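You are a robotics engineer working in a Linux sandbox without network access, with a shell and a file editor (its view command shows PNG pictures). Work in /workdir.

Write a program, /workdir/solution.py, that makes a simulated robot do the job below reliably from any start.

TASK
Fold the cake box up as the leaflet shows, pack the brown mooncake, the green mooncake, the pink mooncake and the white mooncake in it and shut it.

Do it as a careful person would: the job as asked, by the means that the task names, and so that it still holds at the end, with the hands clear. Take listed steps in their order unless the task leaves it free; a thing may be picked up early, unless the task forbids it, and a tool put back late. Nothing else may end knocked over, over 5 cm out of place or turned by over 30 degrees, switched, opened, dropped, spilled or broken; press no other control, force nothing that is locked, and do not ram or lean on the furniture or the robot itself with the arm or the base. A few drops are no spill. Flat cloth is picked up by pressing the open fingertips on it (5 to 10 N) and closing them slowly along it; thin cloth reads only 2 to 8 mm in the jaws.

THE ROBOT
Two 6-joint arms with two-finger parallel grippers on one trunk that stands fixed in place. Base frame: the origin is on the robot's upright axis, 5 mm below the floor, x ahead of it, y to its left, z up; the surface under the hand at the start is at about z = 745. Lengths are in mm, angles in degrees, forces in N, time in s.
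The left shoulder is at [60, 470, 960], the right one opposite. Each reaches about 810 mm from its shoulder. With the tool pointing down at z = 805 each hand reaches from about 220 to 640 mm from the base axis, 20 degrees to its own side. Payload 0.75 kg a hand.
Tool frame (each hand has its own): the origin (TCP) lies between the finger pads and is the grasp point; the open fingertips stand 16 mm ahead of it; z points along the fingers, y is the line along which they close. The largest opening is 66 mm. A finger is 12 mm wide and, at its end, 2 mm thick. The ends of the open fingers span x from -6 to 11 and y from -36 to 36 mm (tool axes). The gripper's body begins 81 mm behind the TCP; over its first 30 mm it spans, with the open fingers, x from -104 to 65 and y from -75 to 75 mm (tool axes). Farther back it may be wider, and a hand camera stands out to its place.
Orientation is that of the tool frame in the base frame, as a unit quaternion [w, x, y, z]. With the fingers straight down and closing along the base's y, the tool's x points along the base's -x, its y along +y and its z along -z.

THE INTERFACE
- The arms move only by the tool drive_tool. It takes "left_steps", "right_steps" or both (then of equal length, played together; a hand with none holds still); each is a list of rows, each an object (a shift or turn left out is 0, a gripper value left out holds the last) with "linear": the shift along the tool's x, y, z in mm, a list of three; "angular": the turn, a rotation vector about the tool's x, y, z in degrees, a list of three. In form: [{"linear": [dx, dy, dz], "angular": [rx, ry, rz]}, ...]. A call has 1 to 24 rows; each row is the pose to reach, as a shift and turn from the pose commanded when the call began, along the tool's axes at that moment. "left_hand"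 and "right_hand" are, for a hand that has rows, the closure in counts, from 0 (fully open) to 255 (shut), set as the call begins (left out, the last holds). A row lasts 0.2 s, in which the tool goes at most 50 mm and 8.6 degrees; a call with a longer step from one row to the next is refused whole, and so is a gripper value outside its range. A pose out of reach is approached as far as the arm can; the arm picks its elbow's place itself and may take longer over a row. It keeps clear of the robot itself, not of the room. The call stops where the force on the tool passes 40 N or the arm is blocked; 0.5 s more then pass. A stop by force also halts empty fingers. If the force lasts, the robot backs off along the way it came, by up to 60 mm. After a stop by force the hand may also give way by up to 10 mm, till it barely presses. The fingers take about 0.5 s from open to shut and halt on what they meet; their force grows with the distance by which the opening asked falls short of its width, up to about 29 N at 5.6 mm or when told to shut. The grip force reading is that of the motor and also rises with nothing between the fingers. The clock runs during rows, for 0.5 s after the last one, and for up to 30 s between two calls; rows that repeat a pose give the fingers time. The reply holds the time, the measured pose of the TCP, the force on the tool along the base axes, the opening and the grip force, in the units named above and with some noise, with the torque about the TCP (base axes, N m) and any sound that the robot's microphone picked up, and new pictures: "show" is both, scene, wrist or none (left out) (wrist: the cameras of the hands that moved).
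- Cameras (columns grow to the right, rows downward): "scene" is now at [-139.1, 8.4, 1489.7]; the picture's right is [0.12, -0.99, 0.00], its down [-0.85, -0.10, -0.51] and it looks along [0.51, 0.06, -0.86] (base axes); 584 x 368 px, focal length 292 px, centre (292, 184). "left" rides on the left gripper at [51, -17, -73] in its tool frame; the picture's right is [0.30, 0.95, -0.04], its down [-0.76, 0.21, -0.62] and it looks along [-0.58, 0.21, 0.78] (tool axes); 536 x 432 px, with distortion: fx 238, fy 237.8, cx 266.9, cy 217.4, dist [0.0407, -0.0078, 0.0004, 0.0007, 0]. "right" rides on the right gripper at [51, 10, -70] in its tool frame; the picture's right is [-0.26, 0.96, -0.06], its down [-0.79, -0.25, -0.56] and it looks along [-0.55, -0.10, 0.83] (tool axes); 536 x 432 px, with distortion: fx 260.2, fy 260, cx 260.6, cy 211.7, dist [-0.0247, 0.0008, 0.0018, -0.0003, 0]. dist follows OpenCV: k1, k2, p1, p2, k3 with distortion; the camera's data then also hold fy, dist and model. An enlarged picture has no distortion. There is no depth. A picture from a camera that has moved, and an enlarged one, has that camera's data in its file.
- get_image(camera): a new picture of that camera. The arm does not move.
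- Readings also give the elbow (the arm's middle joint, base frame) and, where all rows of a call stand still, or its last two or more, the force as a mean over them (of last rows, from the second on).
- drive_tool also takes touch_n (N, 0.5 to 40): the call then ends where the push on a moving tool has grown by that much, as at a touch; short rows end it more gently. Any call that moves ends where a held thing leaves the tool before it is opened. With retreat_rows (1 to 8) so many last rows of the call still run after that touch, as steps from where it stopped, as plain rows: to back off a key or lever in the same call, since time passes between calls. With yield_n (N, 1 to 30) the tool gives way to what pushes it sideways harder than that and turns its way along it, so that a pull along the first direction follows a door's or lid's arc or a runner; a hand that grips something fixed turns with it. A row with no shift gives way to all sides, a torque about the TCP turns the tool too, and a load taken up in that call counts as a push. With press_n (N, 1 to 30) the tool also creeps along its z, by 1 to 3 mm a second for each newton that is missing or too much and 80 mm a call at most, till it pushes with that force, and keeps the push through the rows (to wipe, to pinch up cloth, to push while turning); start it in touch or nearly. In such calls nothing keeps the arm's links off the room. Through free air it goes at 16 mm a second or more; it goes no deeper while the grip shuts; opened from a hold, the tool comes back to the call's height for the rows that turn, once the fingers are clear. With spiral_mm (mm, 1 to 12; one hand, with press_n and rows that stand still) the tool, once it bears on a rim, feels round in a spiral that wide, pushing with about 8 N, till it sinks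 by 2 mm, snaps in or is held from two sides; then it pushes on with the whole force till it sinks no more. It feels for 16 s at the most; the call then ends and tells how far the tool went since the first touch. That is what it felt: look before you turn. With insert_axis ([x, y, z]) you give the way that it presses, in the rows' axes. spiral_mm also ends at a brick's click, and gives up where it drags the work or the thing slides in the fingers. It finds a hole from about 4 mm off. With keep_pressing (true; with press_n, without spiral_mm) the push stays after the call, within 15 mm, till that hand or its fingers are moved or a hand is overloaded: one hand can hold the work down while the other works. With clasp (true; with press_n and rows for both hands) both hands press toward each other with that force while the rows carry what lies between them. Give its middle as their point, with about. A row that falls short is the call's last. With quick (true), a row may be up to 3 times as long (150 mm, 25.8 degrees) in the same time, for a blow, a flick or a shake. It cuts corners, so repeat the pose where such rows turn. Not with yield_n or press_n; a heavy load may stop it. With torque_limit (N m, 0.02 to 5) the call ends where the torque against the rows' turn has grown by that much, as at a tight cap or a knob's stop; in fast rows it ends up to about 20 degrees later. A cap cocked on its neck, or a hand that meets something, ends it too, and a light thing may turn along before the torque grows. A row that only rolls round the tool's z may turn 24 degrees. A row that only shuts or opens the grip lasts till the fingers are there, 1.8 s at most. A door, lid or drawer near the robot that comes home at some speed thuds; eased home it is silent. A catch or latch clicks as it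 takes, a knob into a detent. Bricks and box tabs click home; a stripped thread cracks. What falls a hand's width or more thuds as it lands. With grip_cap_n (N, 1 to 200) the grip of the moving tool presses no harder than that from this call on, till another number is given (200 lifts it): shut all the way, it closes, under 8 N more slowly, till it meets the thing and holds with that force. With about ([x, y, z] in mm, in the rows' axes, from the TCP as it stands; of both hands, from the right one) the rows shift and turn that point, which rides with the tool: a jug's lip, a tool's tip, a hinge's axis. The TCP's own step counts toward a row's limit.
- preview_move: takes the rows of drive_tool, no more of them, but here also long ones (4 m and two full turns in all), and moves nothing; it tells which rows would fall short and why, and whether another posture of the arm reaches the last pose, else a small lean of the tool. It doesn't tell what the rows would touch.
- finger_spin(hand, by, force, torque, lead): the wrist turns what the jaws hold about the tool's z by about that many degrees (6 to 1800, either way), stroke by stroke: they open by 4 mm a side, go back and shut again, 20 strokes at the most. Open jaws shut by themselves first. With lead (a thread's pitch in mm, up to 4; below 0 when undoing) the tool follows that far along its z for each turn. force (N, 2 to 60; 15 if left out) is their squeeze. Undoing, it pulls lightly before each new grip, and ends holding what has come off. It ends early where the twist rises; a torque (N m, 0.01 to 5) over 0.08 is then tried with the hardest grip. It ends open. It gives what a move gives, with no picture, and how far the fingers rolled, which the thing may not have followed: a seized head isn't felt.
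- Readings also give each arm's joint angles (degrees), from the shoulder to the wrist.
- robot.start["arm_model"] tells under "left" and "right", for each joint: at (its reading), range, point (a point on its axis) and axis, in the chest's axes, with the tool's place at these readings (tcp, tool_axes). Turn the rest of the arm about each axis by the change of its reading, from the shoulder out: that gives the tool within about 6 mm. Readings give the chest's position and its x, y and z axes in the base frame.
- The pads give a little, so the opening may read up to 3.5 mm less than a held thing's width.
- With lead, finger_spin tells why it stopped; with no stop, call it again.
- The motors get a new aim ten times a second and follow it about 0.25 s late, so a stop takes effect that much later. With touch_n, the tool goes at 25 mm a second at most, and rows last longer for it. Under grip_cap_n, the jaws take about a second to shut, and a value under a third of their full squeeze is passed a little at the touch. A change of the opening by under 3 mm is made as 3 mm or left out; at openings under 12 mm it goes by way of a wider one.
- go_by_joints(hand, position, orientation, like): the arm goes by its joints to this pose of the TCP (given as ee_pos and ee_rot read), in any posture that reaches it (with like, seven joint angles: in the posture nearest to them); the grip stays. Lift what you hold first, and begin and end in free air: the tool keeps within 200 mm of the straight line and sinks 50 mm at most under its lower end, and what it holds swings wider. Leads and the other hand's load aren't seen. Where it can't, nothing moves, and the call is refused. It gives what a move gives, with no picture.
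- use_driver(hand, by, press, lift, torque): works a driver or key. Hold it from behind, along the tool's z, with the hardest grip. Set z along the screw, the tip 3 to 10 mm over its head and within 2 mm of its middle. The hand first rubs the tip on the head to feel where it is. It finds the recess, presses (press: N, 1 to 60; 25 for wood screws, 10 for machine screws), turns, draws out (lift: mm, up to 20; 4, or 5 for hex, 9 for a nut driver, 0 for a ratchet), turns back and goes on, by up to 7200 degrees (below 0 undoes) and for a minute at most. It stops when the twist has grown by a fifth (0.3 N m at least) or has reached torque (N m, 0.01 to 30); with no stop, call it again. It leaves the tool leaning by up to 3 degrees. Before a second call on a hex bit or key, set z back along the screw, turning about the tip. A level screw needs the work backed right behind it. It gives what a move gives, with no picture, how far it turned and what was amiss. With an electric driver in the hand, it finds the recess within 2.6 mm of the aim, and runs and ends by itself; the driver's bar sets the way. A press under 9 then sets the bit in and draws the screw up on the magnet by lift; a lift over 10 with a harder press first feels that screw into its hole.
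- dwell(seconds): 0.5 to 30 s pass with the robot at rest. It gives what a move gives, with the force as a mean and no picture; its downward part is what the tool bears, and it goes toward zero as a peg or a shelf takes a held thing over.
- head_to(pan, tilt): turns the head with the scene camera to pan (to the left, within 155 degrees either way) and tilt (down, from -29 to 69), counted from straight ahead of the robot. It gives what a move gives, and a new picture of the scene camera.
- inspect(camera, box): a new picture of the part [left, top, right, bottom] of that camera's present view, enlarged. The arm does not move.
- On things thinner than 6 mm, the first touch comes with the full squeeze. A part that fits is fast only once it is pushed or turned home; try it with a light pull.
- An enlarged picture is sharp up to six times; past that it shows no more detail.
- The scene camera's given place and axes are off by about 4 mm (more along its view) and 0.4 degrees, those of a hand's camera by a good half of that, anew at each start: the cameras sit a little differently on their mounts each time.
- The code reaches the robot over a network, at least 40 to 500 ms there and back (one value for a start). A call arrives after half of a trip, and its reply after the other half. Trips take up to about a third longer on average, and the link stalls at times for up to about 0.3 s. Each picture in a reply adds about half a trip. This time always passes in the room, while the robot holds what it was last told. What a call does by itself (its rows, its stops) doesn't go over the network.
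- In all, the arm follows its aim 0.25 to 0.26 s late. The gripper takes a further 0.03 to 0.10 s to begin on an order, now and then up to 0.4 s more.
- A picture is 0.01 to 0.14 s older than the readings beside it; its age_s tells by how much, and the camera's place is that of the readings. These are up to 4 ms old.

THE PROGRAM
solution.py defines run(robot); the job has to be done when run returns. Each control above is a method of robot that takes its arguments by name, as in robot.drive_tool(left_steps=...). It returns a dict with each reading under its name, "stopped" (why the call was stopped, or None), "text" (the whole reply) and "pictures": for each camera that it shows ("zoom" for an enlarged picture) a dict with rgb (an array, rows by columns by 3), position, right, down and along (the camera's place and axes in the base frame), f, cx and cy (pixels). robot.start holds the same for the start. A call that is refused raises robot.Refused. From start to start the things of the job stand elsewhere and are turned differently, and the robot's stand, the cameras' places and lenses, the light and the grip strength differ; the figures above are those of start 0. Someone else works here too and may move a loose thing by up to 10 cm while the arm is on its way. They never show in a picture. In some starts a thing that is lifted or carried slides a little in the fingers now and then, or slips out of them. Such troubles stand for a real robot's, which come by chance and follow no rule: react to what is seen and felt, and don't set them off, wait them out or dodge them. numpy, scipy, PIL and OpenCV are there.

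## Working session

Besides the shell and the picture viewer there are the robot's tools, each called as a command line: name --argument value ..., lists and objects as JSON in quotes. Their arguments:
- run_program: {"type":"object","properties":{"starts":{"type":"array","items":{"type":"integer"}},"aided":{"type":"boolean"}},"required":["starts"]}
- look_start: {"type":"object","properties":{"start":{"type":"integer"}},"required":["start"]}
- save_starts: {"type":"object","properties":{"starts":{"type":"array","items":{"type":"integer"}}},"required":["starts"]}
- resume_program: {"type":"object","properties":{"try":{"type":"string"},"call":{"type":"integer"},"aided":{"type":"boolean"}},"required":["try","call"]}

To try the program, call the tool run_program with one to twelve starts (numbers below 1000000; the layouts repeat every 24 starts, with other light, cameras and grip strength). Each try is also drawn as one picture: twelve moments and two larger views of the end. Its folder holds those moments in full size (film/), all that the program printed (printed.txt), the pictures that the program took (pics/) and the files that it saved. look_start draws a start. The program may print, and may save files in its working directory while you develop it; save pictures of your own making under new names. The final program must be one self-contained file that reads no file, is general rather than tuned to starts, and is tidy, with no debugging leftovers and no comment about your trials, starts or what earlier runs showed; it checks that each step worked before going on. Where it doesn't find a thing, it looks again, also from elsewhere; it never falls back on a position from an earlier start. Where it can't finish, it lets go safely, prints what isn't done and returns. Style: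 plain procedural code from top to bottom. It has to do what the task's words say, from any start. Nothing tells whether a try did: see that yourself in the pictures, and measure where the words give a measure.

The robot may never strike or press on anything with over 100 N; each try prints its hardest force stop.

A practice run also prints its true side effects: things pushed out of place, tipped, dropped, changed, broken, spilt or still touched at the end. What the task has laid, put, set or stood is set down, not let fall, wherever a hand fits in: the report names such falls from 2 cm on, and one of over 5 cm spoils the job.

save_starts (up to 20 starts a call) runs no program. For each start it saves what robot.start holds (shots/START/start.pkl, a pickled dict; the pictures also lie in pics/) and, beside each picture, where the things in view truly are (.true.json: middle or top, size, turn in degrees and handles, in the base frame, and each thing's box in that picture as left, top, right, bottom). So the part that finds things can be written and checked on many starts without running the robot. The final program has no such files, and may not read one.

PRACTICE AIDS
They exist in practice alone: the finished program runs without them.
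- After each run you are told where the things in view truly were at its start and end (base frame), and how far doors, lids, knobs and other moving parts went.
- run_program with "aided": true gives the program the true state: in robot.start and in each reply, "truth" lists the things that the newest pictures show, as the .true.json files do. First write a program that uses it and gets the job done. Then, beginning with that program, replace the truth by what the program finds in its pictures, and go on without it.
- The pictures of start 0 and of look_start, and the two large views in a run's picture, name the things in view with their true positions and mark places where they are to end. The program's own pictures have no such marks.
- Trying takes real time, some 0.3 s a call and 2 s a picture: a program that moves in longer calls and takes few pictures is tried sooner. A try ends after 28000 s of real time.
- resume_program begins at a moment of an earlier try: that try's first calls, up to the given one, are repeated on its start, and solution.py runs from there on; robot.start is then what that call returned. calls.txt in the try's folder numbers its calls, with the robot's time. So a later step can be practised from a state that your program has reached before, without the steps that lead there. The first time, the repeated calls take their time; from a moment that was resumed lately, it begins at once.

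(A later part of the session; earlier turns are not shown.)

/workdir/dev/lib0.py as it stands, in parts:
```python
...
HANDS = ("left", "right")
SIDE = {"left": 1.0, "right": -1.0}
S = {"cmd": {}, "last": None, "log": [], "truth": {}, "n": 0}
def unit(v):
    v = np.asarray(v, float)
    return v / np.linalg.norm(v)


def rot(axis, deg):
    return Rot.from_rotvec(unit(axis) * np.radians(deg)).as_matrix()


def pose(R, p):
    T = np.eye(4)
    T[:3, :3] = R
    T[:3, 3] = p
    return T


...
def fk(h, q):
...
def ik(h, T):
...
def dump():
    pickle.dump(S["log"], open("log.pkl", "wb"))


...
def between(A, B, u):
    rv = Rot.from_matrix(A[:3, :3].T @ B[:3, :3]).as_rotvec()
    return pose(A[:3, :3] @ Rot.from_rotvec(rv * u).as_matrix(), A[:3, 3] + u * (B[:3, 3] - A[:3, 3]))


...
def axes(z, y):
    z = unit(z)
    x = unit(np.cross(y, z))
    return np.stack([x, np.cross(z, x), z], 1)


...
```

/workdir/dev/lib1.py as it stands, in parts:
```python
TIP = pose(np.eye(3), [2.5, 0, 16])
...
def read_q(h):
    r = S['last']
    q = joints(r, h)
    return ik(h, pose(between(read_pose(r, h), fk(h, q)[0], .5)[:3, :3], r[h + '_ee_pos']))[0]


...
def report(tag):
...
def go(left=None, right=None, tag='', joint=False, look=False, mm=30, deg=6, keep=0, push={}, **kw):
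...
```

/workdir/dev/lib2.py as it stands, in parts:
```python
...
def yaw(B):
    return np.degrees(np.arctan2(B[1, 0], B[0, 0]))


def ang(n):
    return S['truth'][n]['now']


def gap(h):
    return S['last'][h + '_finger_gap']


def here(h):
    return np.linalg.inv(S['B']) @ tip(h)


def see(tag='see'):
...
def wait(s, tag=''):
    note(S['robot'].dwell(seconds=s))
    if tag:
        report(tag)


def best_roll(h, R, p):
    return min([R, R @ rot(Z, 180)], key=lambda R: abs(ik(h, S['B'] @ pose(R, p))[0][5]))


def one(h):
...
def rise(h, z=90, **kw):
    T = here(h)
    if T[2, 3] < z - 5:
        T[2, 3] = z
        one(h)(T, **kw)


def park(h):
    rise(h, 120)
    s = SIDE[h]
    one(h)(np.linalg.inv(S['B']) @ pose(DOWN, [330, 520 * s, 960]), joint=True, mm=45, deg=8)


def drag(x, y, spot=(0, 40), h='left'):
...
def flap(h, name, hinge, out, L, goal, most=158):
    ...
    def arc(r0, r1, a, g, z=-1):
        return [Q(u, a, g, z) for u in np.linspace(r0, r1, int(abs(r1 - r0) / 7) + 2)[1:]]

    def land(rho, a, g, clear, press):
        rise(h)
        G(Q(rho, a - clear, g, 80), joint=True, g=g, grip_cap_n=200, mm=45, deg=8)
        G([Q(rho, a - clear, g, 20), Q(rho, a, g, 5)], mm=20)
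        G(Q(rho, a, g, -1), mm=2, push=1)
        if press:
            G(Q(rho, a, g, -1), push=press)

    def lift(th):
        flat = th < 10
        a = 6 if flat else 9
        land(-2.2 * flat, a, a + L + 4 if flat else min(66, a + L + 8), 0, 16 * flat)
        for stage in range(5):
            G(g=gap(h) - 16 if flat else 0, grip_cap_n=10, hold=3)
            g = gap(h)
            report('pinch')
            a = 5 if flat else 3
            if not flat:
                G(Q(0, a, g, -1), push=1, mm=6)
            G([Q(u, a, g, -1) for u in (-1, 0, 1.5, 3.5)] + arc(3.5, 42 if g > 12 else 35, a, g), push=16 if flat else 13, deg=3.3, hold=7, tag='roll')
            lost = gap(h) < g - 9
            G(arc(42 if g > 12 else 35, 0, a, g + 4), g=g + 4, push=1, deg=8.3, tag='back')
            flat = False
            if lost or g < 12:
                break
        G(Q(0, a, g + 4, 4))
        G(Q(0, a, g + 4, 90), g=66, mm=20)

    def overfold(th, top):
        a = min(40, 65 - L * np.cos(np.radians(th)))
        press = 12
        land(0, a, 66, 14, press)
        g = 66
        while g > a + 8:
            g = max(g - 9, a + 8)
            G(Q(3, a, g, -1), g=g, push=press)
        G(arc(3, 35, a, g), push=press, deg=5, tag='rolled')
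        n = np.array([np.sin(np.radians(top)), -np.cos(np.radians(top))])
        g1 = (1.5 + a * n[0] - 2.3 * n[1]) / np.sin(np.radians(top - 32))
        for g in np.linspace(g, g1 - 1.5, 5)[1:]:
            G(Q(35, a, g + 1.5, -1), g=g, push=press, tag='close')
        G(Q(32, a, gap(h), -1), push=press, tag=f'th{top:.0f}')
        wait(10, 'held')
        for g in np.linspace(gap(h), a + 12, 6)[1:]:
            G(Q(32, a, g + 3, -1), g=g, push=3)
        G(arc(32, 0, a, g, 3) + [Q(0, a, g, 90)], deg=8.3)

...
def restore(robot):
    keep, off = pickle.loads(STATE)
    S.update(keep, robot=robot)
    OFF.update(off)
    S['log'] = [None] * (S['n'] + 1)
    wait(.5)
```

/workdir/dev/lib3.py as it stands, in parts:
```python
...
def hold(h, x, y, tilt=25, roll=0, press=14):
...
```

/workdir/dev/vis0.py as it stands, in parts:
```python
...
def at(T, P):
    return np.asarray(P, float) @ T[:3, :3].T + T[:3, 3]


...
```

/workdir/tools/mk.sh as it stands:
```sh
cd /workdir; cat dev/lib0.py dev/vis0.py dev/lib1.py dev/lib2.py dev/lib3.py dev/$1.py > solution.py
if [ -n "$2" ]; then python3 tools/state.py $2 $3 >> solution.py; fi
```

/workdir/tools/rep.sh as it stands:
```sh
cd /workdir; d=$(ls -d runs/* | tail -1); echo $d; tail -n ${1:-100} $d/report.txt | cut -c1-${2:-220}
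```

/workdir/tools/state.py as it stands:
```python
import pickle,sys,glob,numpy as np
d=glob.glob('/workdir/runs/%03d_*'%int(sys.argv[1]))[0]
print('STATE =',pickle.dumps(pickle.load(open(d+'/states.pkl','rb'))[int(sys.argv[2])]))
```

resume_program --try "030_start13" --call 70 --aided true

```text
start 13: the program crashed; ended at 350 s after 114 calls; force stops 0; side effects: cake box back is still touched; picture: runs/033_start13/film.png
truly, at the start (base frame, mm): cake box middle [433.0, 76.0, 742.0], turned 20.0 degrees; brown mooncake middle [263.0, -230.0, 755.0], turned 6.0 degrees; cake box inside top [433.0, 77.0, 744.0], turned 20.0 degrees; green mooncake middle [437.0, -328.0, 755.0], turned -60.0 degrees; pink mooncake middle [557.0, -183.0, 755.0], turned 54.0 degrees; white mooncake middle [360.0, -149.0, 755.0], turned 117.0 degrees; cake box left side middle [328.0, 37.0, 742.0], turned to -0.0 degrees (shut 90.0, open 0.0); cake box left back ear middle [293.0, 133.0, 742.0], turned to 0.0 degrees (shut 90.0, open 0.0); cake box left front ear middle [363.0, -59.0, 742.0], turned to -0.0 degrees (shut 90.0, open 0.0); cake box back wall middle [398.0, 172.0, 742.0], turned to -0.0 degrees (shut 90.0, open 0.0); cake box left lid wing middle [269.0, 231.0, 742.0], turned to 0.0 degrees (shut 90.0, open 0.0); cake box front wall middle [468.0, -21.0, 742.0], turned to -0.0 degrees (shut 90.0, open 0.0); cake box wall top middle [478.0, -48.0, 742.0], turned to -0.0 degrees (shut 90.0, open 0.0); cake box lid middle [365.0, 263.0, 742.0], turned to 0.0 degrees (shut 90.0, open 0.0); cake box inner wall middle [488.0, -74.0, 742.0], turned to -0.0 degrees (shut 90.0, open 0.0); cake box right side middle [539.0, 114.0, 742.0],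 turned to -0.0 degrees (shut 90.0, open 0.0)
truly, at the end (base frame, mm): cake box middle [424.0, 118.0, 742.0], turned 27.0 degrees; brown mooncake middle [263.0, -230.0, 755.0], turned 6.0 degrees; cake box inside top [423.0, 120.0, 744.0], turned 27.0 degrees; green mooncake middle [437.0, -328.0, 755.0], turned -60.0 degrees; pink mooncake middle [557.0, -183.0, 755.0], turned 54.0 degrees; white mooncake middle [360.0, -149.0, 755.0], turned 117.0 degrees; cake box back wall middle [378.0, 209.0, 742.0], turned to 0.1 degrees (shut 90.0, open 0.0); cake box right front ear middle [550.0, 67.0, 768.0], turned to -0.5 degrees (shut 90.0, open 0.0); cake box lid middle [334.0, 296.0, 743.0], turned to 0.3 degrees (shut 90.0, open 0.0); cake box left back ear middle [295.0, 166.0, 767.0], turned to -11.0 degrees (shut 90.0, open 0.0); cake box right back ear middle [459.0, 250.0, 767.0], turned to -4.3 degrees (shut 90.0, open 0.0); cake box wall top middle [483.0, 1.0, 742.0], turned to 1.3 degrees (shut 90.0, open 0.0); cake box front wall middle [470.0, 27.0, 742.0], turned to -0.4 degrees (shut 90.0, open 0.0); cake box inner wall middle [496.0, -24.0, 743.0], turned to 1.3 degrees (shut 90.0, open 0.0); cake box right side middle [503.0, 158.0, 768.0], turned to 85.2 degrees (shut 90.0, open 0.0); cake box left lid wing middle [242.0, 253.0, 743.0], turned to 0.1 degrees (shut 90.0, open 0.0)
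truly, parts that move: cake box left side turns from 90 (shut) to 0 (open) degrees: -0 at the start, -0 to 125.2 on the way, 87.1 at the end; cake box left back ear turns from 90 (shut) to 0 (open) degrees: 0 at the start, -11 to 0 on the way, -11 at the end; cake box left front ear turns from 90 (shut) to 0 (open) degrees: -0 at the start, -11.1 to 18 on the way, 4.2 at the end; cake box back wall turns from 90 (shut) to 0 (open) degrees: -0 at the start, -0 to 2.8 on the way, 0.1 at the end; cake box left lid wing turns from 90 (shut) to 0 (open) degrees: 0 at the start, 0 to 0.1 on the way, 0.1 at the end; cake box front wall turns from 90 (shut) to 0 (open) degrees: -0 at the start, -11 to 0.6 on the way, -0.4 at the end; cake box wall top turns from 90 (shut) to 0 (open) degrees: -0 at the start, -0 to 5.1 on the way, 1.3 at the end; cake box lid turns from 90 (shut) to 0 (open) degrees: 0 at the start, 0 to 0.3 on the way, 0.3 at the end
STOPPED 100 back stopped in row 7 (left hand): the held thing left the tool
  LIMIT left [ 40.7  23.6 127.7  -0.    3.7  -0. ] 319.17647616979684
  LIMIT left [ 40.7  24.7 127.6  -0.    2.7  -0. ] 319.4605277675251
  LIMIT left [ 40.7  24.7 127.6  -0.    2.7  -0. ] 319.4605277675251
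  LIMIT right [45.7 74.1 11.4  2.8 59.6 -4.9] 645.5201963523548
  LIMIT right [45.7 79.4 11.4  3.  54.3 -5.2] 643.4790746042183
STOPPED 184  right hand out of reach, approached as far as the arm can: row 4 (row 4: joint 2 at its end (1 is at the shoulder); short by 13.0 mm and 0.0 degrees)
Traceback (most recent call last):
  File "solution.py", line 698, in run
    ear('right','right front ear',1,-1,[150],tilt=35)
    ~~~^^^^^^^^^^^^^^^^^^^^^^^^^^^^^^^^^^^^^^^^^^^^^^
  File "solution.py", line 684, in ear
    G(Q(e0, 10), mm=20)
    ~^^^^^^^^^^^^^^^^^^
  File "solution.py", line 502, in G
    return go(**{h: T}, **kw)
  File "solution.py", line 418, in go
    raise RuntimeError('stopped')
RuntimeError: stopped
```

```bash
cd /workdir; sh /workdir/tools/rep.sh 60
```

```text
runs/033_start13
 76 pinch    LS87 LF-11 LB-11? | box 1,-0,-2 y19 t0 | l 108.7,-0.5,-2.4 e -2.5,-0.5,-0.2 g57/9 F -0.2,-0.1,15.5
 77 roll     LS87 RS13 LF-11 LB-11? | box -3,0,-2 y19 t0 | l 102.7,-1.7,14.6 e 0.1,-1.7,-4.6 g44/0 F 2.7,-2.4,7.5
 78 back     LS87 RS13 LF-11 LB-11? | box -6,3,-2 y19 t0 | l 112.5,0.3,-0.2 e 0.5,0.3,0.8 g60/0 F 1.0,-1.3,-1.0
 81 see      LS87 RS13 LF-11 LB-11? | box -6,3,-2 y19 t0 | l 113.0,0.4,90.2 e 1.1,0.4,0.2 g66/0 F 0.3,-0.4,-1.1
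 85 pinch    LS87 RS17 LF-11 LB-11? | box -0,-2,-2 y19 t0 | l 112.2,-0.8,0.2 e 1.7,-0.8,1.2 g44/9 F -0.4,0.6,0.7
 87 roll     LS87 RS61 LF-11 LB-11? | box -5,-3,-2 y19 t0 | l 100.2,-3.5,21.9 e 0.1,-3.5,6.8 g36/10 F -0.8,1.1,9.8
 88 back     LS86 RS27 LF-11 LB-11? FW1 | box -6,-2,-2 y19 t0 | l 106.0,-0.6,-0.3 e -1.7,-0.6,0.7 g49/0 F 0.4,-0.9,-0.0
 89 pinch    LS86 RS27 LF-11 LB-11? | box -3,-2,-2 y19 t0 | l 106.9,-1.0,-0.2 e -0.8,-1.0,0.8 g42/8 F -0.1,-0.0,0.9
 91 roll     LS86 RS70 LF-11 LB-11? | box -4,-2,-2 y19 t0 | l 98.5,-2.0,14.7 e -0.6,-2.0,0.5 g41/11 F 0.9,-1.1,9.4
 92 back     LS86 RS28 LF-11 LB-11? | box -4,-0,-2 y19 t0 | l 106.9,0.4,0.1 e 0.3,0.4,1.1 g46/1 F 0.2,-0.2,1.4
 93 pinch    LS86 RS32 LF-11 LB-11? | box -1,-1,-2 y19 t0 | l 108.9,-1.2,2.3 e 2.3,-1.2,3.3 g36/8 F -0.4,0.5,1.7
 95 roll     LS86 RS73 LF-11 LB-11? | box -3,-1,-2 y19 t0 | l 98.3,-2.4,16.1 e 1.3,-2.4,3.8 g37/11 F 1.4,-1.0,9.5
 96 back     LS86 RS31 LF-11 LB-11? | box -4,-0,-2 y19 t0 | l 104.9,0.6,1.7 e 1.2,0.6,2.7 g40/0 F 1.1,-1.3,-0.8
 97 pinch    LS86 RS33 LF-11 LB-11? | box -4,-0,-2 y19 t0 | l 105.7,0.4,3.0 e 2.1,0.4,4.0 g35/8 F -0.5,0.7,2.8
 99 roll     LS86 RS71 LF-11 LB-11? | box -4,-0,-2 y19 t0 | l 97.8,-1.7,14.5 e 1.4,-1.7,2.8 g41/10 F 0.9,-0.5,9.8
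100 back     LS86 RS40 LF-11 LB-11? | box -3,-1,-2 y19 t0 | l 104.8,-1.0,3.2 e 2.0,-1.0,4.2 g38/1 F -0.1,0.2,3.0
101 pinch    LS86 RS41 LF-11 LB-11? | box -3,-1,-2 y19 t0 | l 105.2,-0.9,4.3 e 2.4,-0.9,5.3 g35/9 F -0.1,0.2,3.4
103 roll     LS86 RS78 LF-11 LB-11? | box -3,-4,-2 y18 t0 | l 96.6,-8.1,21.7 e 0.0,-8.1,9.8 g30/11 F 2.8,-3.8,16.1
104 back     LS86 RS42 LF-11 LB-11? | box -5,-2,-2 y18 t0 | l 107.5,-2.3,7.6 e 4.4,-2.3,8.6 g39/0 F 0.9,-1.1,4.4
108 see      LS86 RS42 LF-11 LB-11? | box -5,-2,-2 y18 t0 | l 102.8,-0.6,104.8 e -0.3,-0.6,14.8 g66/0 F -0.0,0.0,0.0
112 pinch    LS86 RS85 LF-11 LB-11? | box 19,-4,-2 y19 t0 | l 106.5,-2.9,-0.8 e -4.0,-2.9,0.2 g3/10 F -0.6,-0.5,1.1
114 roll     LS86 RS113 LF-11 LB-11 | box 1,1,-2 y19 t0 | l 89.2,1.0,2.3 e 4.4,1.0,1.4 g7/10 F 2.2,-1.0,11.8
115 back     LS86 RS82 LF-11 LB-11? | box 2,3,-2 y18 t0 | l 89.6,1.5,-0.6 e 2.5,1.5,0.4 g7/1 F 0.2,-0.1,0.5
118 see      LS86 RS61 LF-11 LB-11 | box -4,1,-2 y18 t0 | l 86.0,0.6,89.5 e -1.0,0.6,-0.5 g66/0 F 0.9,-1.7,-6.8
125 rolled   LS86 RS107 LF-11 LB-11 | box 2,-1,-2 y18 t0 | l 67.5,-0.8,13.9 e 1.3,-0.8,0.2 g47/0 F 1.5,-1.1,8.1
126 close    LS86 RS114 LF-11 LB-11 | box 1,-1,-2 y18 t0 | l 65.5,-1.0,11.5 e 2.0,-1.0,-0.4 g39/0 F 1.8,-1.4,9.4
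127 close    LS86 RS123 LF-11 LB-11 | box 1,-1,-2 y18 t0 | l 63.8,-0.9,9.6 e 3.6,-0.9,-0.0 g31/0 F 2.2,-1.6,11.2
128 close    LS86 RS134 LF-11 LB-11 | box 1,-1,-2 y18 t0 | l 63.1,-0.8,7.6 e 6.1,-0.8,0.3 g25/1 F 3.7,-2.1,7.6
129 close    LS86 RS132 LF-11 RF-1 LB-11 RB-1 | box -9,-0,-2 y17 t0 | l 61.3,0.1,5.3 e 7.6,0.1,0.2 g16/2 F 3.7,-2.0,10.9
130 th158    LS86 RS134 LF-11 RF-1 LB-11 RB-1 | box -9,-0,-2 y17 t0 | l 61.2,0.4,4.9 e 7.7,0.4,0.6 g16/1 F 2.9,-3.6,19.3
131 held     LS86 RS134 LF-11 RF-1 LB-11 RB-1 | box -9,-0,-2 y17 t0 | l 60.8,0.6,4.7 e 7.4,0.6,0.5 g16/1 F 2.6,-2.9,16.0
138 see      LS86 RS79 LF-11 RF-1 LB-11 RB-1 | box -15,0,-2 y17 t0 | l 71.4,2.4,88.3 e -1.1,2.4,-1.7 g52/0 F 1.6,-2.3,-10.8
145 rolled   LS86 RS107 LF-11 RF-1 LB-11 RB-1 | box 2,-1,-2 y17 t0 | l 67.9,0.1,13.4 e 1.7,0.1,-0.4 g46/0 F 1.0,0.2,5.6
146 close    LS86 RS116 LF-11 RF-1 LB-11 RB-1 | box 2,-1,-2 y17 t0 | l 65.6,-0.0,10.9 e 2.9,-0.0,-0.4 g37/0 F 1.6,-0.5,7.3
147 close    LS86 RS128 LF-11 RF-1 LB-11 RB-1 | box 1,-0,-2 y17 t0 | l 63.5,0.3,8.6 e 4.9,0.3,0.1 g28/0 F 3.3,-2.3,10.2
148 close    LS86 RS139 LF-11 RF-5 LB-11 RB-5 | box 1,-0,-2 y17 t0 | l 62.8,0.5,7.7 e 8.3,0.5,2.1 g21/6 F 4.3,-2.0,8.8
149 close    LS86 RS140 LF-11 RF-7 LB-11 RB-7 | box -5,4,-2 y14 t0 | l 63.0,0.2,8.7 e 12.5,0.2,5.9 g10/6 F 5.4,-2.2,11.0
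150 th169    LS86 RS141 LF-11 RF-9 LB-11 RB-10 | box -7,3,-2 y15 t0 | l 60.0,0.7,8.3 e 9.1,0.7,5.6 g11/8 F 4.4,-3.3,21.2
151 held     LS86 RS143 LF-11 RF-15 LB-11 RB-16 | box -7,3,-2 y15 t0 | l 59.4,0.7,7.8 e 8.5,0.7,5.2 g11/8 F 4.1,-2.8,17.8
158 see      LS86 RS86 LF-11 LB-11 RB-4 | box -10,3,-2 y15 t0 | l 74.6,0.5,91.5 e 2.1,0.5,1.5 g52/0 F -0.1,0.2,0.0
165 dragged  LS86 RS85 LF-11 LB-11 RB-4 | box 24,-43,-2 y15 t0 | l 24.7,-40.5,88.2 e -0.3,2.4,-1.8 g66/0 F 0.7,-1.4,-7.6
169 hold     LS86 RS85 LF-11? LB-11 RB-4 | box 0,-1,-2 y15 t0 | l -0.5,112.8,1.7 e -0.5,2.8,0.2 g0/17 F -2.2,3.9,19.3
173 e27      LS95 RS85? LF14 LB-11 RB-4 | box 0,-1,-2 y15 t0 | r -81.4,-108.5,29.2 e -3.6,-0.2,-0.8 g0/18 F 0.9,1.7,-3.2
175 e64      LS123 RS85? LF18 LB-11 RB-4 FW-10 WT4 IW4 BW3 | box 5,1,2 y17 t3 | r -58.8,-102.7,26.3 e -5.7,-4.5,-3.7 g0/18 F 1.3,1.3,-5.2
177 e102     LS125 RS85? LF18 LB-11 RB-4 FW-11 WT4 IW4 BW3 | box 20,8,2 y23 t3 | r -32.2,-100.3,26.4 e 7.7,-26.2,-3.6 g0/18 F 1.0,-5.2,-2.4
179 e140     LS125 RS85? LF18 LB-11 RB-4 FW-11 WT5 IW3 BW3 | box 29,13,2 y27 t3 | r -18.5,-95.4,26.2 e 25.3,-47.3,-3.8 g0/18 F 3.2,-9.4,-1.9
180 held     LS125 RS85? LF18 LB-11 RB-4 FW-11 WT5 IW3 BW3 | box 29,14,2 y27 t3 | r -18.1,-95.3,26.2 e 25.7,-47.2,-3.8 g0/18 F 3.0,-9.6,-1.5
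182 see      LS87 RS85 LF4 LB-11 RB-4 WT5? IW3? | box 30,12,-2 y27 t0 | r -52.9,-102.4,98.5 e -0.0,-4.5,-1.5 g0/18 F 4.3,3.5,-8.1
```

```bash
cd /workdir && cat >> dev/lib3.py <<'EOF'


def boxpts(x0, x1, y, z0, z1):
    g = np.meshgrid(np.linspace(x0, x1, int((x1 - x0) / 10) + 2), np.linspace(-y, y, int(y / 5) + 2), np.linspace(z0, z1, int((z1 - z0) / 10) + 2))
    return np.stack(g, -1).reshape(-1, 3)


def cloud(h):
    g = gap(h) / 2
    T, el, wr = fk(h, read_q(h))
    P = np.r_[boxpts(-4, 9, g + 2, 6, 16), boxpts(-15, 15, g + 14, -14, -10), boxpts(-28, 28, g + 26, -80, -40), boxpts(-32, 32, max(52, g + 42), -150, -81), boxpts(30, 65, 25, -95, -60), boxpts(-104, -30, 21, -140, -95), boxpts(-25, 25, 30, -225, -150)]
    return np.r_[at(T, P), np.linspace(el, wr, 20)]


def clearance():
    from scipy.spatial import cKDTree
    return cKDTree(cloud('left')).query(cloud('right'))[0].min()


def ear(h, name, sx, sy, tops, z=33, r=38):
    G = one(h)
    for top in tops:
        H = np.array([86.5 * sx, 73.1 * sy, 0])
        lean = 40 * np.cos(np.radians(ang('left side' if sx < 0 else 'right side')))

        def Q(e, up=0):
            e = np.radians(e)
            d = np.array([-sx * np.sin(e), sy * np.cos(e), 0])
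            return pose(axes(-Z, flip * np.cross(Z, d)), H + sx * lean * X + r * d + (z + up + 2 * np.sin(e)) * Z)
        best = []
        for flip in (1, -1):
            best.append(max(abs(ik(h, S['B'] @ Q(e))[0][5]) for e in range(-10, 160, 10)))
        flip = 1 if best[0] < best[1] else -1
        e0 = ang(name)
        rise(h)
        G(Q(e0, 50), joint=True, g=24, mm=45, deg=8)
        G(Q(e0), mm=15)
        G(g=0, grip_cap_n=12, hold=2, tag='grip')
        es = np.linspace(e0, top, 25)
        for i in range(0, 24, 6):
            G([Q(e) for e in es[i + 1:i + 7]], deg=8, tag=f'e{es[i+6]:.0f} {clearance():.0f}', look=True)
        wait(6, 'held')
        G([Q(e) for e in np.linspace(top, 95, 9)], g=12, deg=8)
        G(Q(95, 60), g=24, mm=15)
        see()
EOF
cat > dev/e14.py <<'EOF'

def run(robot):
    restore(robot)
    drag(400,210,(0,0))
    hold('right',65,-170,35)
    ear('left','left front ear',-1,-1,[140])
    ear('left','left back ear',-1,1,[150])
    ear('left','right back ear',1,1,[155])
    hold('right',-65,-170,35)
    ear('left','right front ear',1,-1,[150])
    dump()
EOF
sh tools/mk.sh e14 33 165
```

```text
(no output)
```

resume_program --try "033_start13" --call 165 --aided true

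```text
start 13: the program crashed; ended at 337 s after 14 calls; force stops 0; side effects: cake box inner is still touched; picture: runs/034_start13/film.png
truly, at the start (base frame, mm): cake box middle [433.0, 76.0, 742.0], turned 20.0 degrees; brown mooncake middle [263.0, -230.0, 755.0], turned 6.0 degrees; cake box inside top [433.0, 77.0, 744.0], turned 20.0 degrees; green mooncake middle [437.0, -328.0, 755.0], turned -60.0 degrees; pink mooncake middle [557.0, -183.0, 755.0], turned 54.0 degrees; white mooncake middle [360.0, -149.0, 755.0], turned 117.0 degrees; cake box left side middle [328.0, 37.0, 742.0], turned to -0.0 degrees (shut 90.0, open 0.0); cake box left back ear middle [293.0, 133.0, 742.0], turned to 0.0 degrees (shut 90.0, open 0.0); cake box left front ear middle [363.0, -59.0, 742.0], turned to -0.0 degrees (shut 90.0, open 0.0); cake box back wall middle [398.0, 172.0, 742.0], turned to -0.0 degrees (shut 90.0, open 0.0); cake box left lid wing middle [269.0, 231.0, 742.0], turned to 0.0 degrees (shut 90.0, open 0.0); cake box front wall middle [468.0, -21.0, 742.0], turned to -0.0 degrees (shut 90.0, open 0.0); cake box wall top middle [478.0, -48.0, 742.0], turned to -0.0 degrees (shut 90.0, open 0.0); cake box lid middle [365.0, 263.0, 742.0], turned to 0.0 degrees (shut 90.0, open 0.0); cake box inner wall middle [488.0, -74.0, 742.0], turned to -0.0 degrees (shut 90.0, open 0.0); cake box right side middle [539.0, 114.0, 742.0], turned to -0.0 degrees (shut 90.0, open 0.0)
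truly, at the end (base frame, mm): cake box middle [400.0, 204.0, 742.0], turned 17.0 degrees; brown mooncake middle [263.0, -230.0, 755.0], turned 6.0 degrees; cake box inside top [399.0, 206.0, 744.0], turned 17.0 degrees; green mooncake middle [437.0, -328.0, 755.0], turned -60.0 degrees; pink mooncake middle [557.0, -183.0, 755.0], turned 54.0 degrees; white mooncake middle [360.0, -149.0, 755.0], turned 117.0 degrees; cake box left front ear middle [339.0, 80.0, 767.0], turned to -11.1 degrees (shut 90.0, open 0.0); cake box inner wall middle [445.0, 51.0, 742.0], turned to 0.0 degrees (shut 90.0, open 0.0); cake box wall top middle [437.0, 79.0, 742.0], turned to -0.0 degrees (shut 90.0, open 0.0); cake box right front ear middle [514.0, 131.0, 768.0], turned to -0.5 degrees (shut 90.0, open 0.0); cake box front wall middle [429.0, 106.0, 742.0], turned to -0.0 degrees (shut 90.0, open 0.0); cake box left side middle [315.0, 179.0, 768.0], turned to 85.8 degrees (shut 90.0, open 0.0); cake box right side middle [485.0, 230.0, 768.0], turned to 85.0 degrees (shut 90.0, open 0.0); cake box left back ear middle [281.0, 275.0, 767.0], turned to -11.0 degrees (shut 90.0, open 0.0); cake box back wall middle [370.0, 302.0, 742.0], turned to -0.0 degrees (shut 90.0, open 0.0); cake box right back ear middle [458.0, 328.0, 767.0], turned to -4.3 degrees (shut 90.0, open 0.0)
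truly, parts that move: cake box left side turns from 90 (shut) to 0 (open) degrees: -0 at the start, -0 to 87.1 on the way, 85.8 at the end; cake box left back ear turns from 90 (shut) to 0 (open) degrees: 0 at the start, -11 to 0 on the way, -11 at the end; cake box left front ear turns from 90 (shut) to 0 (open) degrees: -0 at the start, -11.1 to -0 on the way, -11.1 at the end; cake box back wall turns from 90 (shut) to 0 (open) degrees: -0 at the start, -0 to 0.1 on the way, -0 at the end; cake box left lid wing turns from 90 (shut) to 0 (open) degrees: 0 at the start, 0 to 0 on the way, 0 at the end; cake box front wall turns from 90 (shut) to 0 (open) degrees: -0 at the start, -0 to 0.6 on the way, -0 at the end; cake box wall top turns from 90 (shut) to 0 (open) degrees: -0 at the start, -0 to -0 on the way, -0 at the end; cake box lid turns from 90 (shut) to 0 (open) degrees: 0 at the start, 0 to 0 on the way, 0 at the end
STOPPED 179  left hand out of reach, approached as far as the arm can: row 3 (row 3: the arm would meet the other arm; short by 16.0 mm and 0.0 degrees)
Traceback (most recent call last):
  File "solution.py", line 741, in run
    ear('left','left front ear',-1,-1,[140])
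    ~~~^^^^^^^^^^^^^^^^^^^^^^^^^^^^^^^^^^^^^
  File "solution.py", line 727, in ear
    G(Q(e0), mm=15)
    ~^^^^^^^^^^^^^^
  File "solution.py", line 502, in G
    return go(**{h: T}, **kw)
  File "solution.py", line 418, in go
    raise RuntimeError('stopped')
RuntimeError: stopped
```

```bash
cd /workdir; sh /workdir/tools/rep.sh 60
```

```text
runs/034_start13
173 dragged  LS86 RS85 LF-11 LB-11 RB-4 | box 28,101,-2 y16 t0 | l 27.4,104.3,90.5 e 0.6,0.6,0.5 g66/0 F -0.0,0.0,-0.4
177 hold     LS86 RS85 LF-11 LB-11 RB-4 | box 1,0,-2 y17 t0 | r 63.2,-172.4,3.5 e -1.8,-2.4,1.0 g0/18 F -1.1,-0.7,14.1
```

```bash
cd /workdir && cat >> dev/lib3.py <<'EOF'


def leaned(h, T, most=578):
    W = S['B'] @ T
    v = W[:3, 3] - [60, 470 * SIDE[h], 0]
    for a in np.arange(0, 60, .5):
        U = pose(rot(np.cross(v, Z), a) @ W[:3, :3], W[:3, 3])
        q, d = ik(h, U @ np.linalg.inv(TIP))
        if d < most and q[1] < 66:
            break
    return np.linalg.inv(S['B']) @ U


def slide(x, y, psi):
    for k in range(3):
        D = np.linalg.inv(S['B']) @ pose(rot(Z, psi), [x, y, S['B'][2, 3]])
        if np.linalg.norm(D[:3, 3]) < 8 and abs(yaw(D)) < 3:
            return
        spot = {'left': (0, 200), 'right': (0, -150)}
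        hold('left', *spot['left'], 0, press=4)
        hold('right', *spot['right'], 25, press=4)
        T = {h: here(h) for h in HANDS}
        go(**{h: [pose(T[h][:3, :3], at(between(np.eye(4), D, u), T[h][:3, 3] - Z)) for u in np.linspace(0, 1, 9)[1:]] for h in HANDS}, mm=8, push={h: -4 * Z + 2 * unit(at(D, T[h][:3, 3]) - T[h][:3, 3]) for h in HANDS})
        go(**{h: here(h) for h in HANDS})
        for h in HANDS:
            rise(h)
        see('slid')
EOF
python3 - <<'EOF'
s=open('/workdir/dev/lib3.py').read()
s=s.replace("return pose(axes(-Z, flip * np.cross(Z, d)), H + sx * lean * X + r * d + (z + up + 2 * np.sin(e)) * Z)","return leaned(h, pose(axes(-Z, flip * np.cross(Z, d)), H + sx * lean * X + r * d + (z + up + 2 * np.sin(e)) * Z))")
open('/workdir/dev/lib3.py','w').write(s)
EOF
cat > dev/e14.py <<'EOF'

def run(robot):
    restore(robot)
    slide(390,5,0)
    hold('left',20,180,10)
    ear('right','left front ear',-1,-1,[140])
    ear('right','right front ear',1,-1,[150])
    hold('right',20,-165,15)
    ear('left','left back ear',-1,1,[150])
    ear('left','right back ear',1,1,[155])
    dump()
EOF
sh tools/mk.sh e14 33 165
```

```text
(no output)
```

resume_program --try "033_start13" --call 165 --aided true

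```text
start 13: the program ran to its end; ended at 467 s after 96 calls; force stops 0; side effects: cake box inner is still touched; picture: runs/035_start13/film.png
truly, at the start (base frame, mm): cake box middle [433.0, 76.0, 742.0], turned 20.0 degrees; brown mooncake middle [263.0, -230.0, 755.0], turned 6.0 degrees; cake box inside top [433.0, 77.0, 744.0], turned 20.0 degrees; green mooncake middle [437.0, -328.0, 755.0], turned -60.0 degrees; pink mooncake middle [557.0, -183.0, 755.0], turned 54.0 degrees; white mooncake middle [360.0, -149.0, 755.0], turned 117.0 degrees; cake box left side middle [328.0, 37.0, 742.0], turned to -0.0 degrees (shut 90.0, open 0.0); cake box left back ear middle [293.0, 133.0, 742.0], turned to 0.0 degrees (shut 90.0, open 0.0); cake box left front ear middle [363.0, -59.0, 742.0], turned to -0.0 degrees (shut 90.0, open 0.0); cake box back wall middle [398.0, 172.0, 742.0], turned to -0.0 degrees (shut 90.0, open 0.0); cake box left lid wing middle [269.0, 231.0, 742.0], turned to 0.0 degrees (shut 90.0, open 0.0); cake box front wall middle [468.0, -21.0, 742.0], turned to -0.0 degrees (shut 90.0, open 0.0); cake box wall top middle [478.0, -48.0, 742.0], turned to -0.0 degrees (shut 90.0, open 0.0); cake box lid middle [365.0, 263.0, 742.0], turned to 0.0 degrees (shut 90.0, open 0.0); cake box inner wall middle [488.0, -74.0, 742.0], turned to -0.0 degrees (shut 90.0, open 0.0); cake box right side middle [539.0, 114.0, 742.0], turned to -0.0 degrees (shut 90.0, open 0.0)
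truly, at the end (base frame, mm): cake box middle [393.0, 5.0, 742.0], turned -1.0 degrees; brown mooncake middle [263.0, -230.0, 755.0], turned 6.0 degrees; cake box inside top [393.0, 7.0, 744.0], turned -1.0 degrees; green mooncake middle [437.0, -328.0, 755.0], turned -60.0 degrees; pink mooncake middle [557.0, -183.0, 755.0], turned 54.0 degrees; white mooncake middle [350.0, -207.0, 755.0], turned 126.0 degrees; cake box inner wall middle [390.0, -154.0, 742.0], turned to 0.1 degrees (shut 90.0, open 0.0); cake box wall top middle [391.0, -126.0, 742.0], turned to -0.1 degrees (shut 90.0, open 0.0); cake box front wall middle [391.0, -97.0, 742.0], turned to -0.0 degrees (shut 90.0, open 0.0); cake box right back ear middle [458.0, 76.0, 773.0], turned to 92.2 degrees (shut 90.0, open 0.0); cake box right front ear middle [455.0, -71.0, 774.0], turned to 86.8 degrees (shut 90.0, open 0.0); cake box right side middle [485.0, 4.0, 767.0], turned to 77.2 degrees (shut 90.0, open 0.0); cake box left front ear middle [331.0, -71.0, 771.0], turned to 81.6 degrees (shut 90.0, open 0.0); cake box back wall middle [394.0, 107.0, 742.0], turned to -0.0 degrees (shut 90.0, open 0.0); cake box left back ear middle [333.0, 80.0, 771.0], turned to 88.0 degrees (shut 90.0, open 0.0); cake box right lid wing middle [497.0, 206.0, 742.0], turned to 0.1 degrees (shut 90.0, open 0.0)
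truly, parts that move: cake box left side turns from 90 (shut) to 0 (open) degrees: -0 at the start, -0 to 88.9 on the way, 83.6 at the end; cake box left back ear turns from 90 (shut) to 0 (open) degrees: 0 at the start, -11.5 to 149.9 on the way, 88 at the end; cake box left front ear turns from 90 (shut) to 0 (open) degrees: -0 at the start, -12.3 to 139.3 on the way, 81.6 at the end; cake box back wall turns from 90 (shut) to 0 (open) degrees: -0 at the start, -3 to 0.5 on the way, -0 at the end; cake box left lid wing turns from 90 (shut) to 0 (open) degrees: 0 at the start, 0 to 0.1 on the way, 0.1 at the end; cake box front wall turns from 90 (shut) to 0 (open) degrees: -0 at the start, -2 to 0.5 on the way, -0 at the end; cake box wall top turns from 90 (shut) to 0 (open) degrees: -0 at the start, -0.1 to 0.4 on the way, -0.1 at the end; cake box lid turns from 90 (shut) to 0 (open) degrees: 0 at the start, 0 to 2.4 on the way, -0 at the end
  LIMIT right [ 45.4  34.4 106.1   3.6  14.9  -6. ] 409.72395397234607
  LIMIT right [ 43.7  30.1 115.    8.9  10.5 -12.8] 373.82776346312147
  LIMIT right [ 44.6  30.9 112.   -0.   12.2   0. ] 386.45039249548523
  LIMIT right [ 44.6  31.8 111.9  -0.   11.3   0. ] 386.68502908859995
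  LIMIT right [ 44.6  31.8 111.9  -0.   11.3   0. ] 386.68502908859995
  LIMIT right [ 44.5  31.  113.5  -0.9  11.2   0.6] 380.3538517157168
  LIMIT right [ 44.5  29.8 115.7  -2.2  10.3   1.6] 371.08299017926686
```

```bash
cd /workdir; sh /workdir/tools/rep.sh 60
```

```text
runs/035_start13
170 hold     LS86 RS85 LF-11? LB-11 RB-4 | box -0,0,-2 y15 t0 | l -0.7,201.4,-0.5 e -0.7,1.4,0.5 g0/17 F -0.4,0.6,4.4
174 hold     LS86? RS85? LF-11 LB-11? RB-4? | box -0,0,-2 y15 t0 | r -2.2,-154.2,2.6 e -2.2,-4.2,1.1 g0/18 F -1.4,-1.3,7.2
179 slid     LS86? RS85? LF-11 LB-11? RB-4 | box -27,-80,-2 y2 t0 | r -75.1,-236.5,90.1 e -0.3,-2.4,0.1 g0/18 F 2.3,1.1,-4.3
183 hold     LS86? RS85? LF-11 LB-11? RB-4 | box 0,-1,-2 y2 t0 | l -0.7,200.7,-0.7 e -0.7,0.7,0.3 g0/16 F -0.5,0.4,4.6
187 hold     LS86? RS85? LF-11 LB-11? RB-4? | box 1,-1,-2 y2 t0 | r -4.3,-155.5,2.3 e -4.3,-5.5,0.7 g0/18 F -2.8,-2.7,10.7
192 slid     LS86? RS85? LF-11 LB-11? RB-4? | box -1,-9,-2 y0 t0 | r -13.7,-166.7,90.7 e -1.6,-3.0,0.7 g0/18 F 3.7,3.2,-8.1
196 hold     LS86? RS85? LF-11 LB-11? RB-4 | box 0,-0,-2 y0 t0 | l 19.0,181.2,0.2 e -1.0,1.2,0.1 g0/17 F -2.0,1.7,17.4
199 grip     LS87 RS85? LF-12 LB-11? RB-4 BW-2 LID2 | box 0,-0,-1 y0 t1 | r -96.6,-113.2,31.5 e 0.0,-2.8,-1.2 g2/12 F 0.3,0.4,0.3
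201 e27 201  LS88 RS85? LF24 LB-11? RB-4 BW-1 LID1 | box 0,-0,-1 y0 t0 | r -70.9,-110.2,33.7 e 1.4,-3.1,-0.2 g2/11 F 1.1,1.5,-5.7
203 e64 189  LS88 RS85? LF62 LB-11? RB-4 BW-1 LID1 | box -1,-0,-1 y0 t0 | r -52.6,-92.1,34.8 e 2.4,-2.6,-0.0 g2/12 F 0.7,0.9,-3.5
205 e102 175 LS87 RS85? LF100 LB-11? RB-4 BW-1 LID1 | box -1,-0,-1 y0 t0 | r -50.2,-66.4,34.9 e 2.0,-1.3,-0.0 g2/12 F 1.1,0.8,-2.9
207 e140 148 LS85 RS85? LF139 LB-11? RB-4 BW-2 LID1 | box -1,-0,-1 y0 t0 | r -64.2,-44.0,34.7 e 0.7,0.0,0.4 g3/12 F 0.3,0.4,-0.7
208 held     LS85 RS85? LF139 LB-11? RB-4 BW-2 LID1 | box -1,-0,-1 y0 t0 | r -64.2,-43.9,34.6 e 0.7,0.1,0.3 g3/12 F 0.3,0.4,-0.6
211 see      LS83 RS85? LF82 LB-11? RB-4 BW-1 LID1 | box -1,-0,-1 y0 t0 | r -51.3,-72.2,94.0 e 0.2,-2.4,-1.0 g25/0 F 0.5,0.7,-5.2
214 grip     LS83? RS90 LF82? LB-11? RB-4 BW-1 LID1 | box -0,0,-2 y-1 t0 | r 86.0,-113.1,29.7 e -4.2,-2.0,-3.3 g2/12 F 0.5,0.4,-1.8
216 e37 124  LS83? RS89 LF82? RF36 LB-11? RB-4 | box -0,0,-1 y-1 t0 | r 63.1,-105.2,31.7 e -3.8,-1.8,-2.5 g2/12 F 0.1,0.1,-1.0
218 e75 139  LS83? RS89 LF82? RF74 LB-11? RB-4 | box -0,0,-1 y0 t1 | r 47.7,-83.8,32.6 e -5.5,-0.7,-2.3 g2/12 F 0.8,0.8,-7.3
220 e112 144 LS83? RS88 LF82 RF110 LB-11? RB-4 LID1 | box -0,0,0 y0 t1 | r 49.0,-57.9,32.7 e -5.7,0.8,-2.1 g2/12 F 1.7,1.9,-8.9
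222 e150 120 LS83? RS88 LF82? RF148 LB-11? RB-4 BW-3 LID2 | box -0,0,-1 y0 t1 | r 65.7,-38.3,31.4 e -5.1,1.9,-2.6 g3/13 F -0.0,1.3,-4.3
223 held     LS83? RS88 LF82? RF148 LB-11? RB-4 BW-3 LID2 | box -0,0,-1 y-1 t1 | r 65.6,-38.2,31.4 e -5.2,1.9,-2.6 g3/14 F -0.0,1.3,-4.3
226 see      LS83? RS79 LF82? RF87 LB-11? RB-4 BW-1 LID1 | box -0,0,-1 y-1 t0 | r 52.8,-73.2,95.0 e 0.8,-3.4,0.0 g24/0 F 1.0,0.9,-7.6
230 hold     LS83? RS79? LF82 RF87 LB-11? RB-4 BW-1 LID1 | box 0,0,-1 y-1 t0 | r 18.0,-169.4,1.5 e -2.0,-4.4,1.0 g0/17 F 0.2,-0.5,13.0
234 grip     LS88 RS79? LF82 RF87 LB-12 RB-4? FW-1 IW1 | box -1,0,-1 y0 t0 | l -97.6,111.8,31.9 e 1.0,1.4,-0.7 g2/12 F 0.2,-0.3,-0.1
236 e29 193  LS89 RS79? LF82 RF87 LB28 RB-4? BW-1 | box -1,0,-1 y0 t0 | l -70.6,107.9,33.5 e 2.2,1.6,-0.5 g2/12 F -0.4,0.6,0.6
238 e70 184  LS89 RS79? LF82 RF87 LB68 RB-4? BW-1 | box -1,0,-1 y0 t0 | l -53.1,88.0,34.0 e 2.6,1.6,-0.9 g2/12 F 0.6,0.5,-0.2
240 e110 169 LS88 RS79 LF82 RF87 LB109 RB-4 | box -1,0,-1 y0 t0 | l -52.4,60.6,34.2 e 3.1,0.4,-0.7 g2/12 F 0.9,-0.1,-0.5
242 e150 127 LS88 RS79 LF82 RF87 LB150 RB-4 FW-1 IW1 | box -1,0,-1 y0 t0 | l -70.1,39.4,33.8 e 2.2,-0.8,-0.2 g2/12 F 0.2,0.1,-0.2
243 held     LS88 RS79 LF82 RF87 LB150 RB-4 FW-1 IW1 | box -1,0,-1 y0 t0 | l -70.3,39.2,34.0 e 2.0,-1.0,-0.0 g2/12 F -0.3,1.0,0.7
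246 see      LS84 RS79? LF82 RF87 LB88 RB-4 FW-1 | box -1,0,-1 y0 t0 | l -52.2,70.5,94.7 e 1.3,0.7,-0.3 g25/0 F 0.4,-0.6,-1.5
249 grip     LS84? RS85 LF82 RF87 LB88? RB-6 FW-2 IW1 | box 0,-0,-1 y0 t1 | l 93.4,111.3,29.7 e -3.6,0.3,-3.1 g3/12 F -0.2,0.2,0.2
251 e36 122  LS84? RS88 LF82 RF87 LB88? RB34 FW-1 | box 1,-0,-1 y0 t0 | l 68.4,104.0,32.3 e -3.6,-0.1,-1.9 g2/10 F -0.3,0.3,0.0
253 e75 129  LS84? RS88 LF82 RF87 LB88 RB75 | box 1,-0,-1 y-1 t0 | l 54.2,83.2,32.3 e -3.1,0.5,-2.6 g2/11 F -0.1,0.0,-2.2
255 e115 140 LS84 RS88 LF82 RF87 LB88 RB116 | box 2,-0,-2 y-1 t0 | l 56.9,57.3,32.2 e -2.7,0.3,-2.7 g2/10 F -0.7,0.7,0.7
257 e155 114 LS84? RS86 LF82 RF87 LB88 RB157 | box 2,-0,-2 y-1 t0 | l 76.5,39.6,31.9 e -1.6,0.9,-2.0 g3/13 F -2.4,2.2,1.8
258 held     LS84? RS86 LF82 RF87 LB88 RB157 | box 2,-0,-2 y-1 t0 | l 76.7,39.5,31.8 e -1.3,0.8,-2.1 g3/12 F -2.0,1.9,1.5
261 see      LS84? RS77 LF82 RF87 LB88 RB92 | box 2,-0,-2 y-1 t0 | l 56.7,70.1,95.3 e 0.5,0.3,0.3 g24/0 F -0.2,0.2,-0.5
```

```bash
cd /workdir && python3 - <<'EOF'
s=open('dev/lib2.py').read()
i=s.index("    def lift(th):");j=s.index("    def overfold")
s=s[:i]+'''    def lift(th):
        flat = th < 10
        a = 6
        wide = min(66, a + L + 4)
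        land(-2.2 * flat, a, wide, 0 if flat else 2, 16 if flat else 12)
        for stage in range(5):
            g = gap(h)
            while g > 0 and gap(h) < g + 3:
                g = max(g - 9, 0)
                G(Q(-2.2 * flat, a, g + 4, -1), g=g, grip_cap_n=10, push=16 if flat else 12)
            g = gap(h)
            report('pinch')
            top = 42 if g > 12 else 35
            G([Q(u, a, g, -1) for u in (-1, 0, 1.5, 3.5)] + arc(3.5, top, a, g), g=max(0, g - 14), push=16 if flat else 14, deg=3.3, hold=7, tag='roll')
            done = gap(h) < g - 11 or gap(h) < 12
            g = gap(h)
            G(Q(top, a, g + 8, -1), g=min(66, g + 5), push=2)
            G(Q(top, a, min(wide, g + 16), -1), g=min(wide, g + 12), push=2)
            G(arc(top, 0, a, min(wide, g + 20)), g=min(wide, g + 20), push=2, deg=8.3, tag='back')
            flat = False
            if done:
                break
        G(Q(0, a, gap(h), 4))
        G(Q(0, a, gap(h), 90), g=66, mm=20)

'''+s[j:]
s=s.replace("a = min(40, 65 - L","a = min(50, 65 - L")
open('dev/lib2.py','w').write(s)
EOF
cat >> dev/lib3.py <<'EOF'


def front():
    h = 'right'
    G = one(h)
    H = np.array([0, -76.6, -1.5])
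    R0 = best_roll(h, axes(-Z, -Y), H)

    def Q(o, z, rho, g):
        M = rot(-X, rho)
        return pose(M @ R0, H - o * Y + z * Z + M @ Y * g / 2)
    rise(h)
    G(Q(105, 70, -45, 66), joint=True, g=66, mm=45, deg=8, grip_cap_n=200)
    G(Q(100, 8, -45, 66), mm=20)
    G(Q(75, 1.5, -45, 66), mm=8, tag='low', look=True)
    G(Q(55, 1, -45, 66), mm=4, tag='in', look=True)
    G(Q(40, 2, -45, 66), mm=4, tag='under', look=True)
    A = lambda a, r: (r * np.cos(np.radians(a)) + 1.5 * np.sin(np.radians(a)), r * np.sin(np.radians(a)))
    G([Q(*A(a, 40), -45, 66) for a in (15, 30, 45)], mm=6, tag='a45', look=True)
    G([Q(*A(a, 42), r, 66) for a, r in ((60, -48), (75, -52), (88, -55))], mm=6, tag='a90', look=True)
    for z, rho, g in ((44, -55, 56), (44, -55, 46), (43, -45, 42), (40, -24, 42), (33, -10, 36), (28, -7, 31), (24, -4, 25), (21, -2, 18), (19, 0, 12), (19, 0, 8), (19, 0, 0)):
        G(Q(1.5, z, rho, max(g, 10)), g=g, mm=5, deg=4, tag=f'g{g} {clearance():.0f}', look=True)
    wait(3, 'held')
    G(g=30, hold=3, tag='open', look=True)
    rise(h)
    see()
EOF
cat > dev/e15.py <<'EOF'

def run(robot):
    restore(robot)
    S['eye']=[0,-60,30];S['wide']=170
    park('left')
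    flap('right','inner wall',(0,-127.5),(0,-1),56,25)
    hold('left',0,35,30)
    see()
    front()
    dump()
EOF
sh tools/mk.sh e15 35 261
```

```text
(no output)
```

resume_program --try "035_start13" --call 261 --aided true

```text
start 13: the program ran to its end; ended at 570 s after 77 calls; force stops 0; side effects: cake box inner is still touched; picture: runs/036_start13/film.png
truly, at the start (base frame, mm): cake box middle [433.0, 76.0, 742.0], turned 20.0 degrees; brown mooncake middle [263.0, -230.0, 755.0], turned 6.0 degrees; cake box inside top [433.0, 77.0, 744.0], turned 20.0 degrees; green mooncake middle [437.0, -328.0, 755.0], turned -60.0 degrees; pink mooncake middle [557.0, -183.0, 755.0], turned 54.0 degrees; white mooncake middle [360.0, -149.0, 755.0], turned 117.0 degrees; cake box left side middle [328.0, 37.0, 742.0], turned to -0.0 degrees (shut 90.0, open 0.0); cake box left back ear middle [293.0, 133.0, 742.0], turned to 0.0 degrees (shut 90.0, open 0.0); cake box left front ear middle [363.0, -59.0, 742.0], turned to -0.0 degrees (shut 90.0, open 0.0); cake box back wall middle [398.0, 172.0, 742.0], turned to -0.0 degrees (shut 90.0, open 0.0); cake box left lid wing middle [269.0, 231.0, 742.0], turned to 0.0 degrees (shut 90.0, open 0.0); cake box front wall middle [468.0, -21.0, 742.0], turned to -0.0 degrees (shut 90.0, open 0.0); cake box wall top middle [478.0, -48.0, 742.0], turned to -0.0 degrees (shut 90.0, open 0.0); cake box lid middle [365.0, 263.0, 742.0], turned to 0.0 degrees (shut 90.0, open 0.0); cake box inner wall middle [488.0, -74.0, 742.0], turned to -0.0 degrees (shut 90.0, open 0.0); cake box right side middle [539.0, 114.0, 742.0], turned to -0.0 degrees (shut 90.0, open 0.0)
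truly, at the end (base frame, mm): cake box middle [385.0, -3.0, 742.0], turned -3.0 degrees; brown mooncake middle [263.0, -230.0, 755.0], turned 6.0 degrees; cake box inside top [385.0, -1.0, 744.0], turned -3.0 degrees; green mooncake middle [437.0, -328.0, 755.0], turned -60.0 degrees; pink mooncake middle [557.0, -183.0, 755.0], turned 54.0 degrees; white mooncake middle [336.0, -202.0, 755.0], turned 133.0 degrees; cake box wall top middle [381.0, -84.0, 796.0], turned to 36.0 degrees (shut 90.0, open 0.0); cake box inner wall middle [382.0, -61.0, 786.0], turned to 91.4 degrees (shut 90.0, open 0.0); cake box front wall middle [381.0, -82.0, 768.0], turned to 82.7 degrees (shut 90.0, open 0.0); cake box back wall middle [390.0, 100.0, 742.0], turned to -0.0 degrees (shut 90.0, open 0.0); cake box left back ear middle [329.0, 75.0, 769.0], turned to 86.3 degrees (shut 90.0, open 0.0); cake box right back ear middle [447.0, 67.0, 769.0], turned to 91.9 degrees (shut 90.0, open 0.0); cake box left front ear middle [323.0, -73.0, 769.0], turned to 88.9 degrees (shut 90.0, open 0.0); cake box left side middle [297.0, 2.0, 768.0], turned to 87.6 degrees (shut 90.0, open 0.0); cake box right side middle [472.0, -7.0, 768.0], turned to 87.6 degrees (shut 90.0, open 0.0); cake box lid middle [395.0, 196.0, 742.0], turned to 0.0 degrees (shut 90.0, open 0.0)
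truly, parts that move: cake box left side turns from 90 (shut) to 0 (open) degrees: -0 at the start, -0 to 88.9 on the way, 87.6 at the end; cake box left back ear turns from 90 (shut) to 0 (open) degrees: 0 at the start, -11.5 to 149.9 on the way, 86.3 at the end; cake box left front ear turns from 90 (shut) to 0 (open) degrees: -0 at the start, -12.3 to 139.3 on the way, 88.9 at the end; cake box back wall turns from 90 (shut) to 0 (open) degrees: -0 at the start, -3 to 0.5 on the way, -0 at the end; cake box left lid wing turns from 90 (shut) to 0 (open) degrees: 0 at the start, 0 to 0.1 on the way, 0.1 at the end; cake box front wall turns from 90 (shut) to 0 (open) degrees: -0 at the start, -2 to 92.3 on the way, 82.7 at the end; cake box wall top turns from 90 (shut) to 0 (open) degrees: -0 at the start, -0.1 to 55.1 on the way, 36 at the end; cake box lid turns from 90 (shut) to 0 (open) degrees: 0 at the start, 0 to 2.4 on the way, 0 at the end
  LIMIT left [52.1 37.8 99.5  0.  12.7 -0. ] 434.89994111308107
  LIMIT left [52.1 38.7 99.4  0.  11.9 -0. ] 435.21918457830617
  LIMIT left [52.1 38.7 99.4  0.  11.9 -0. ] 435.21918457830617
```

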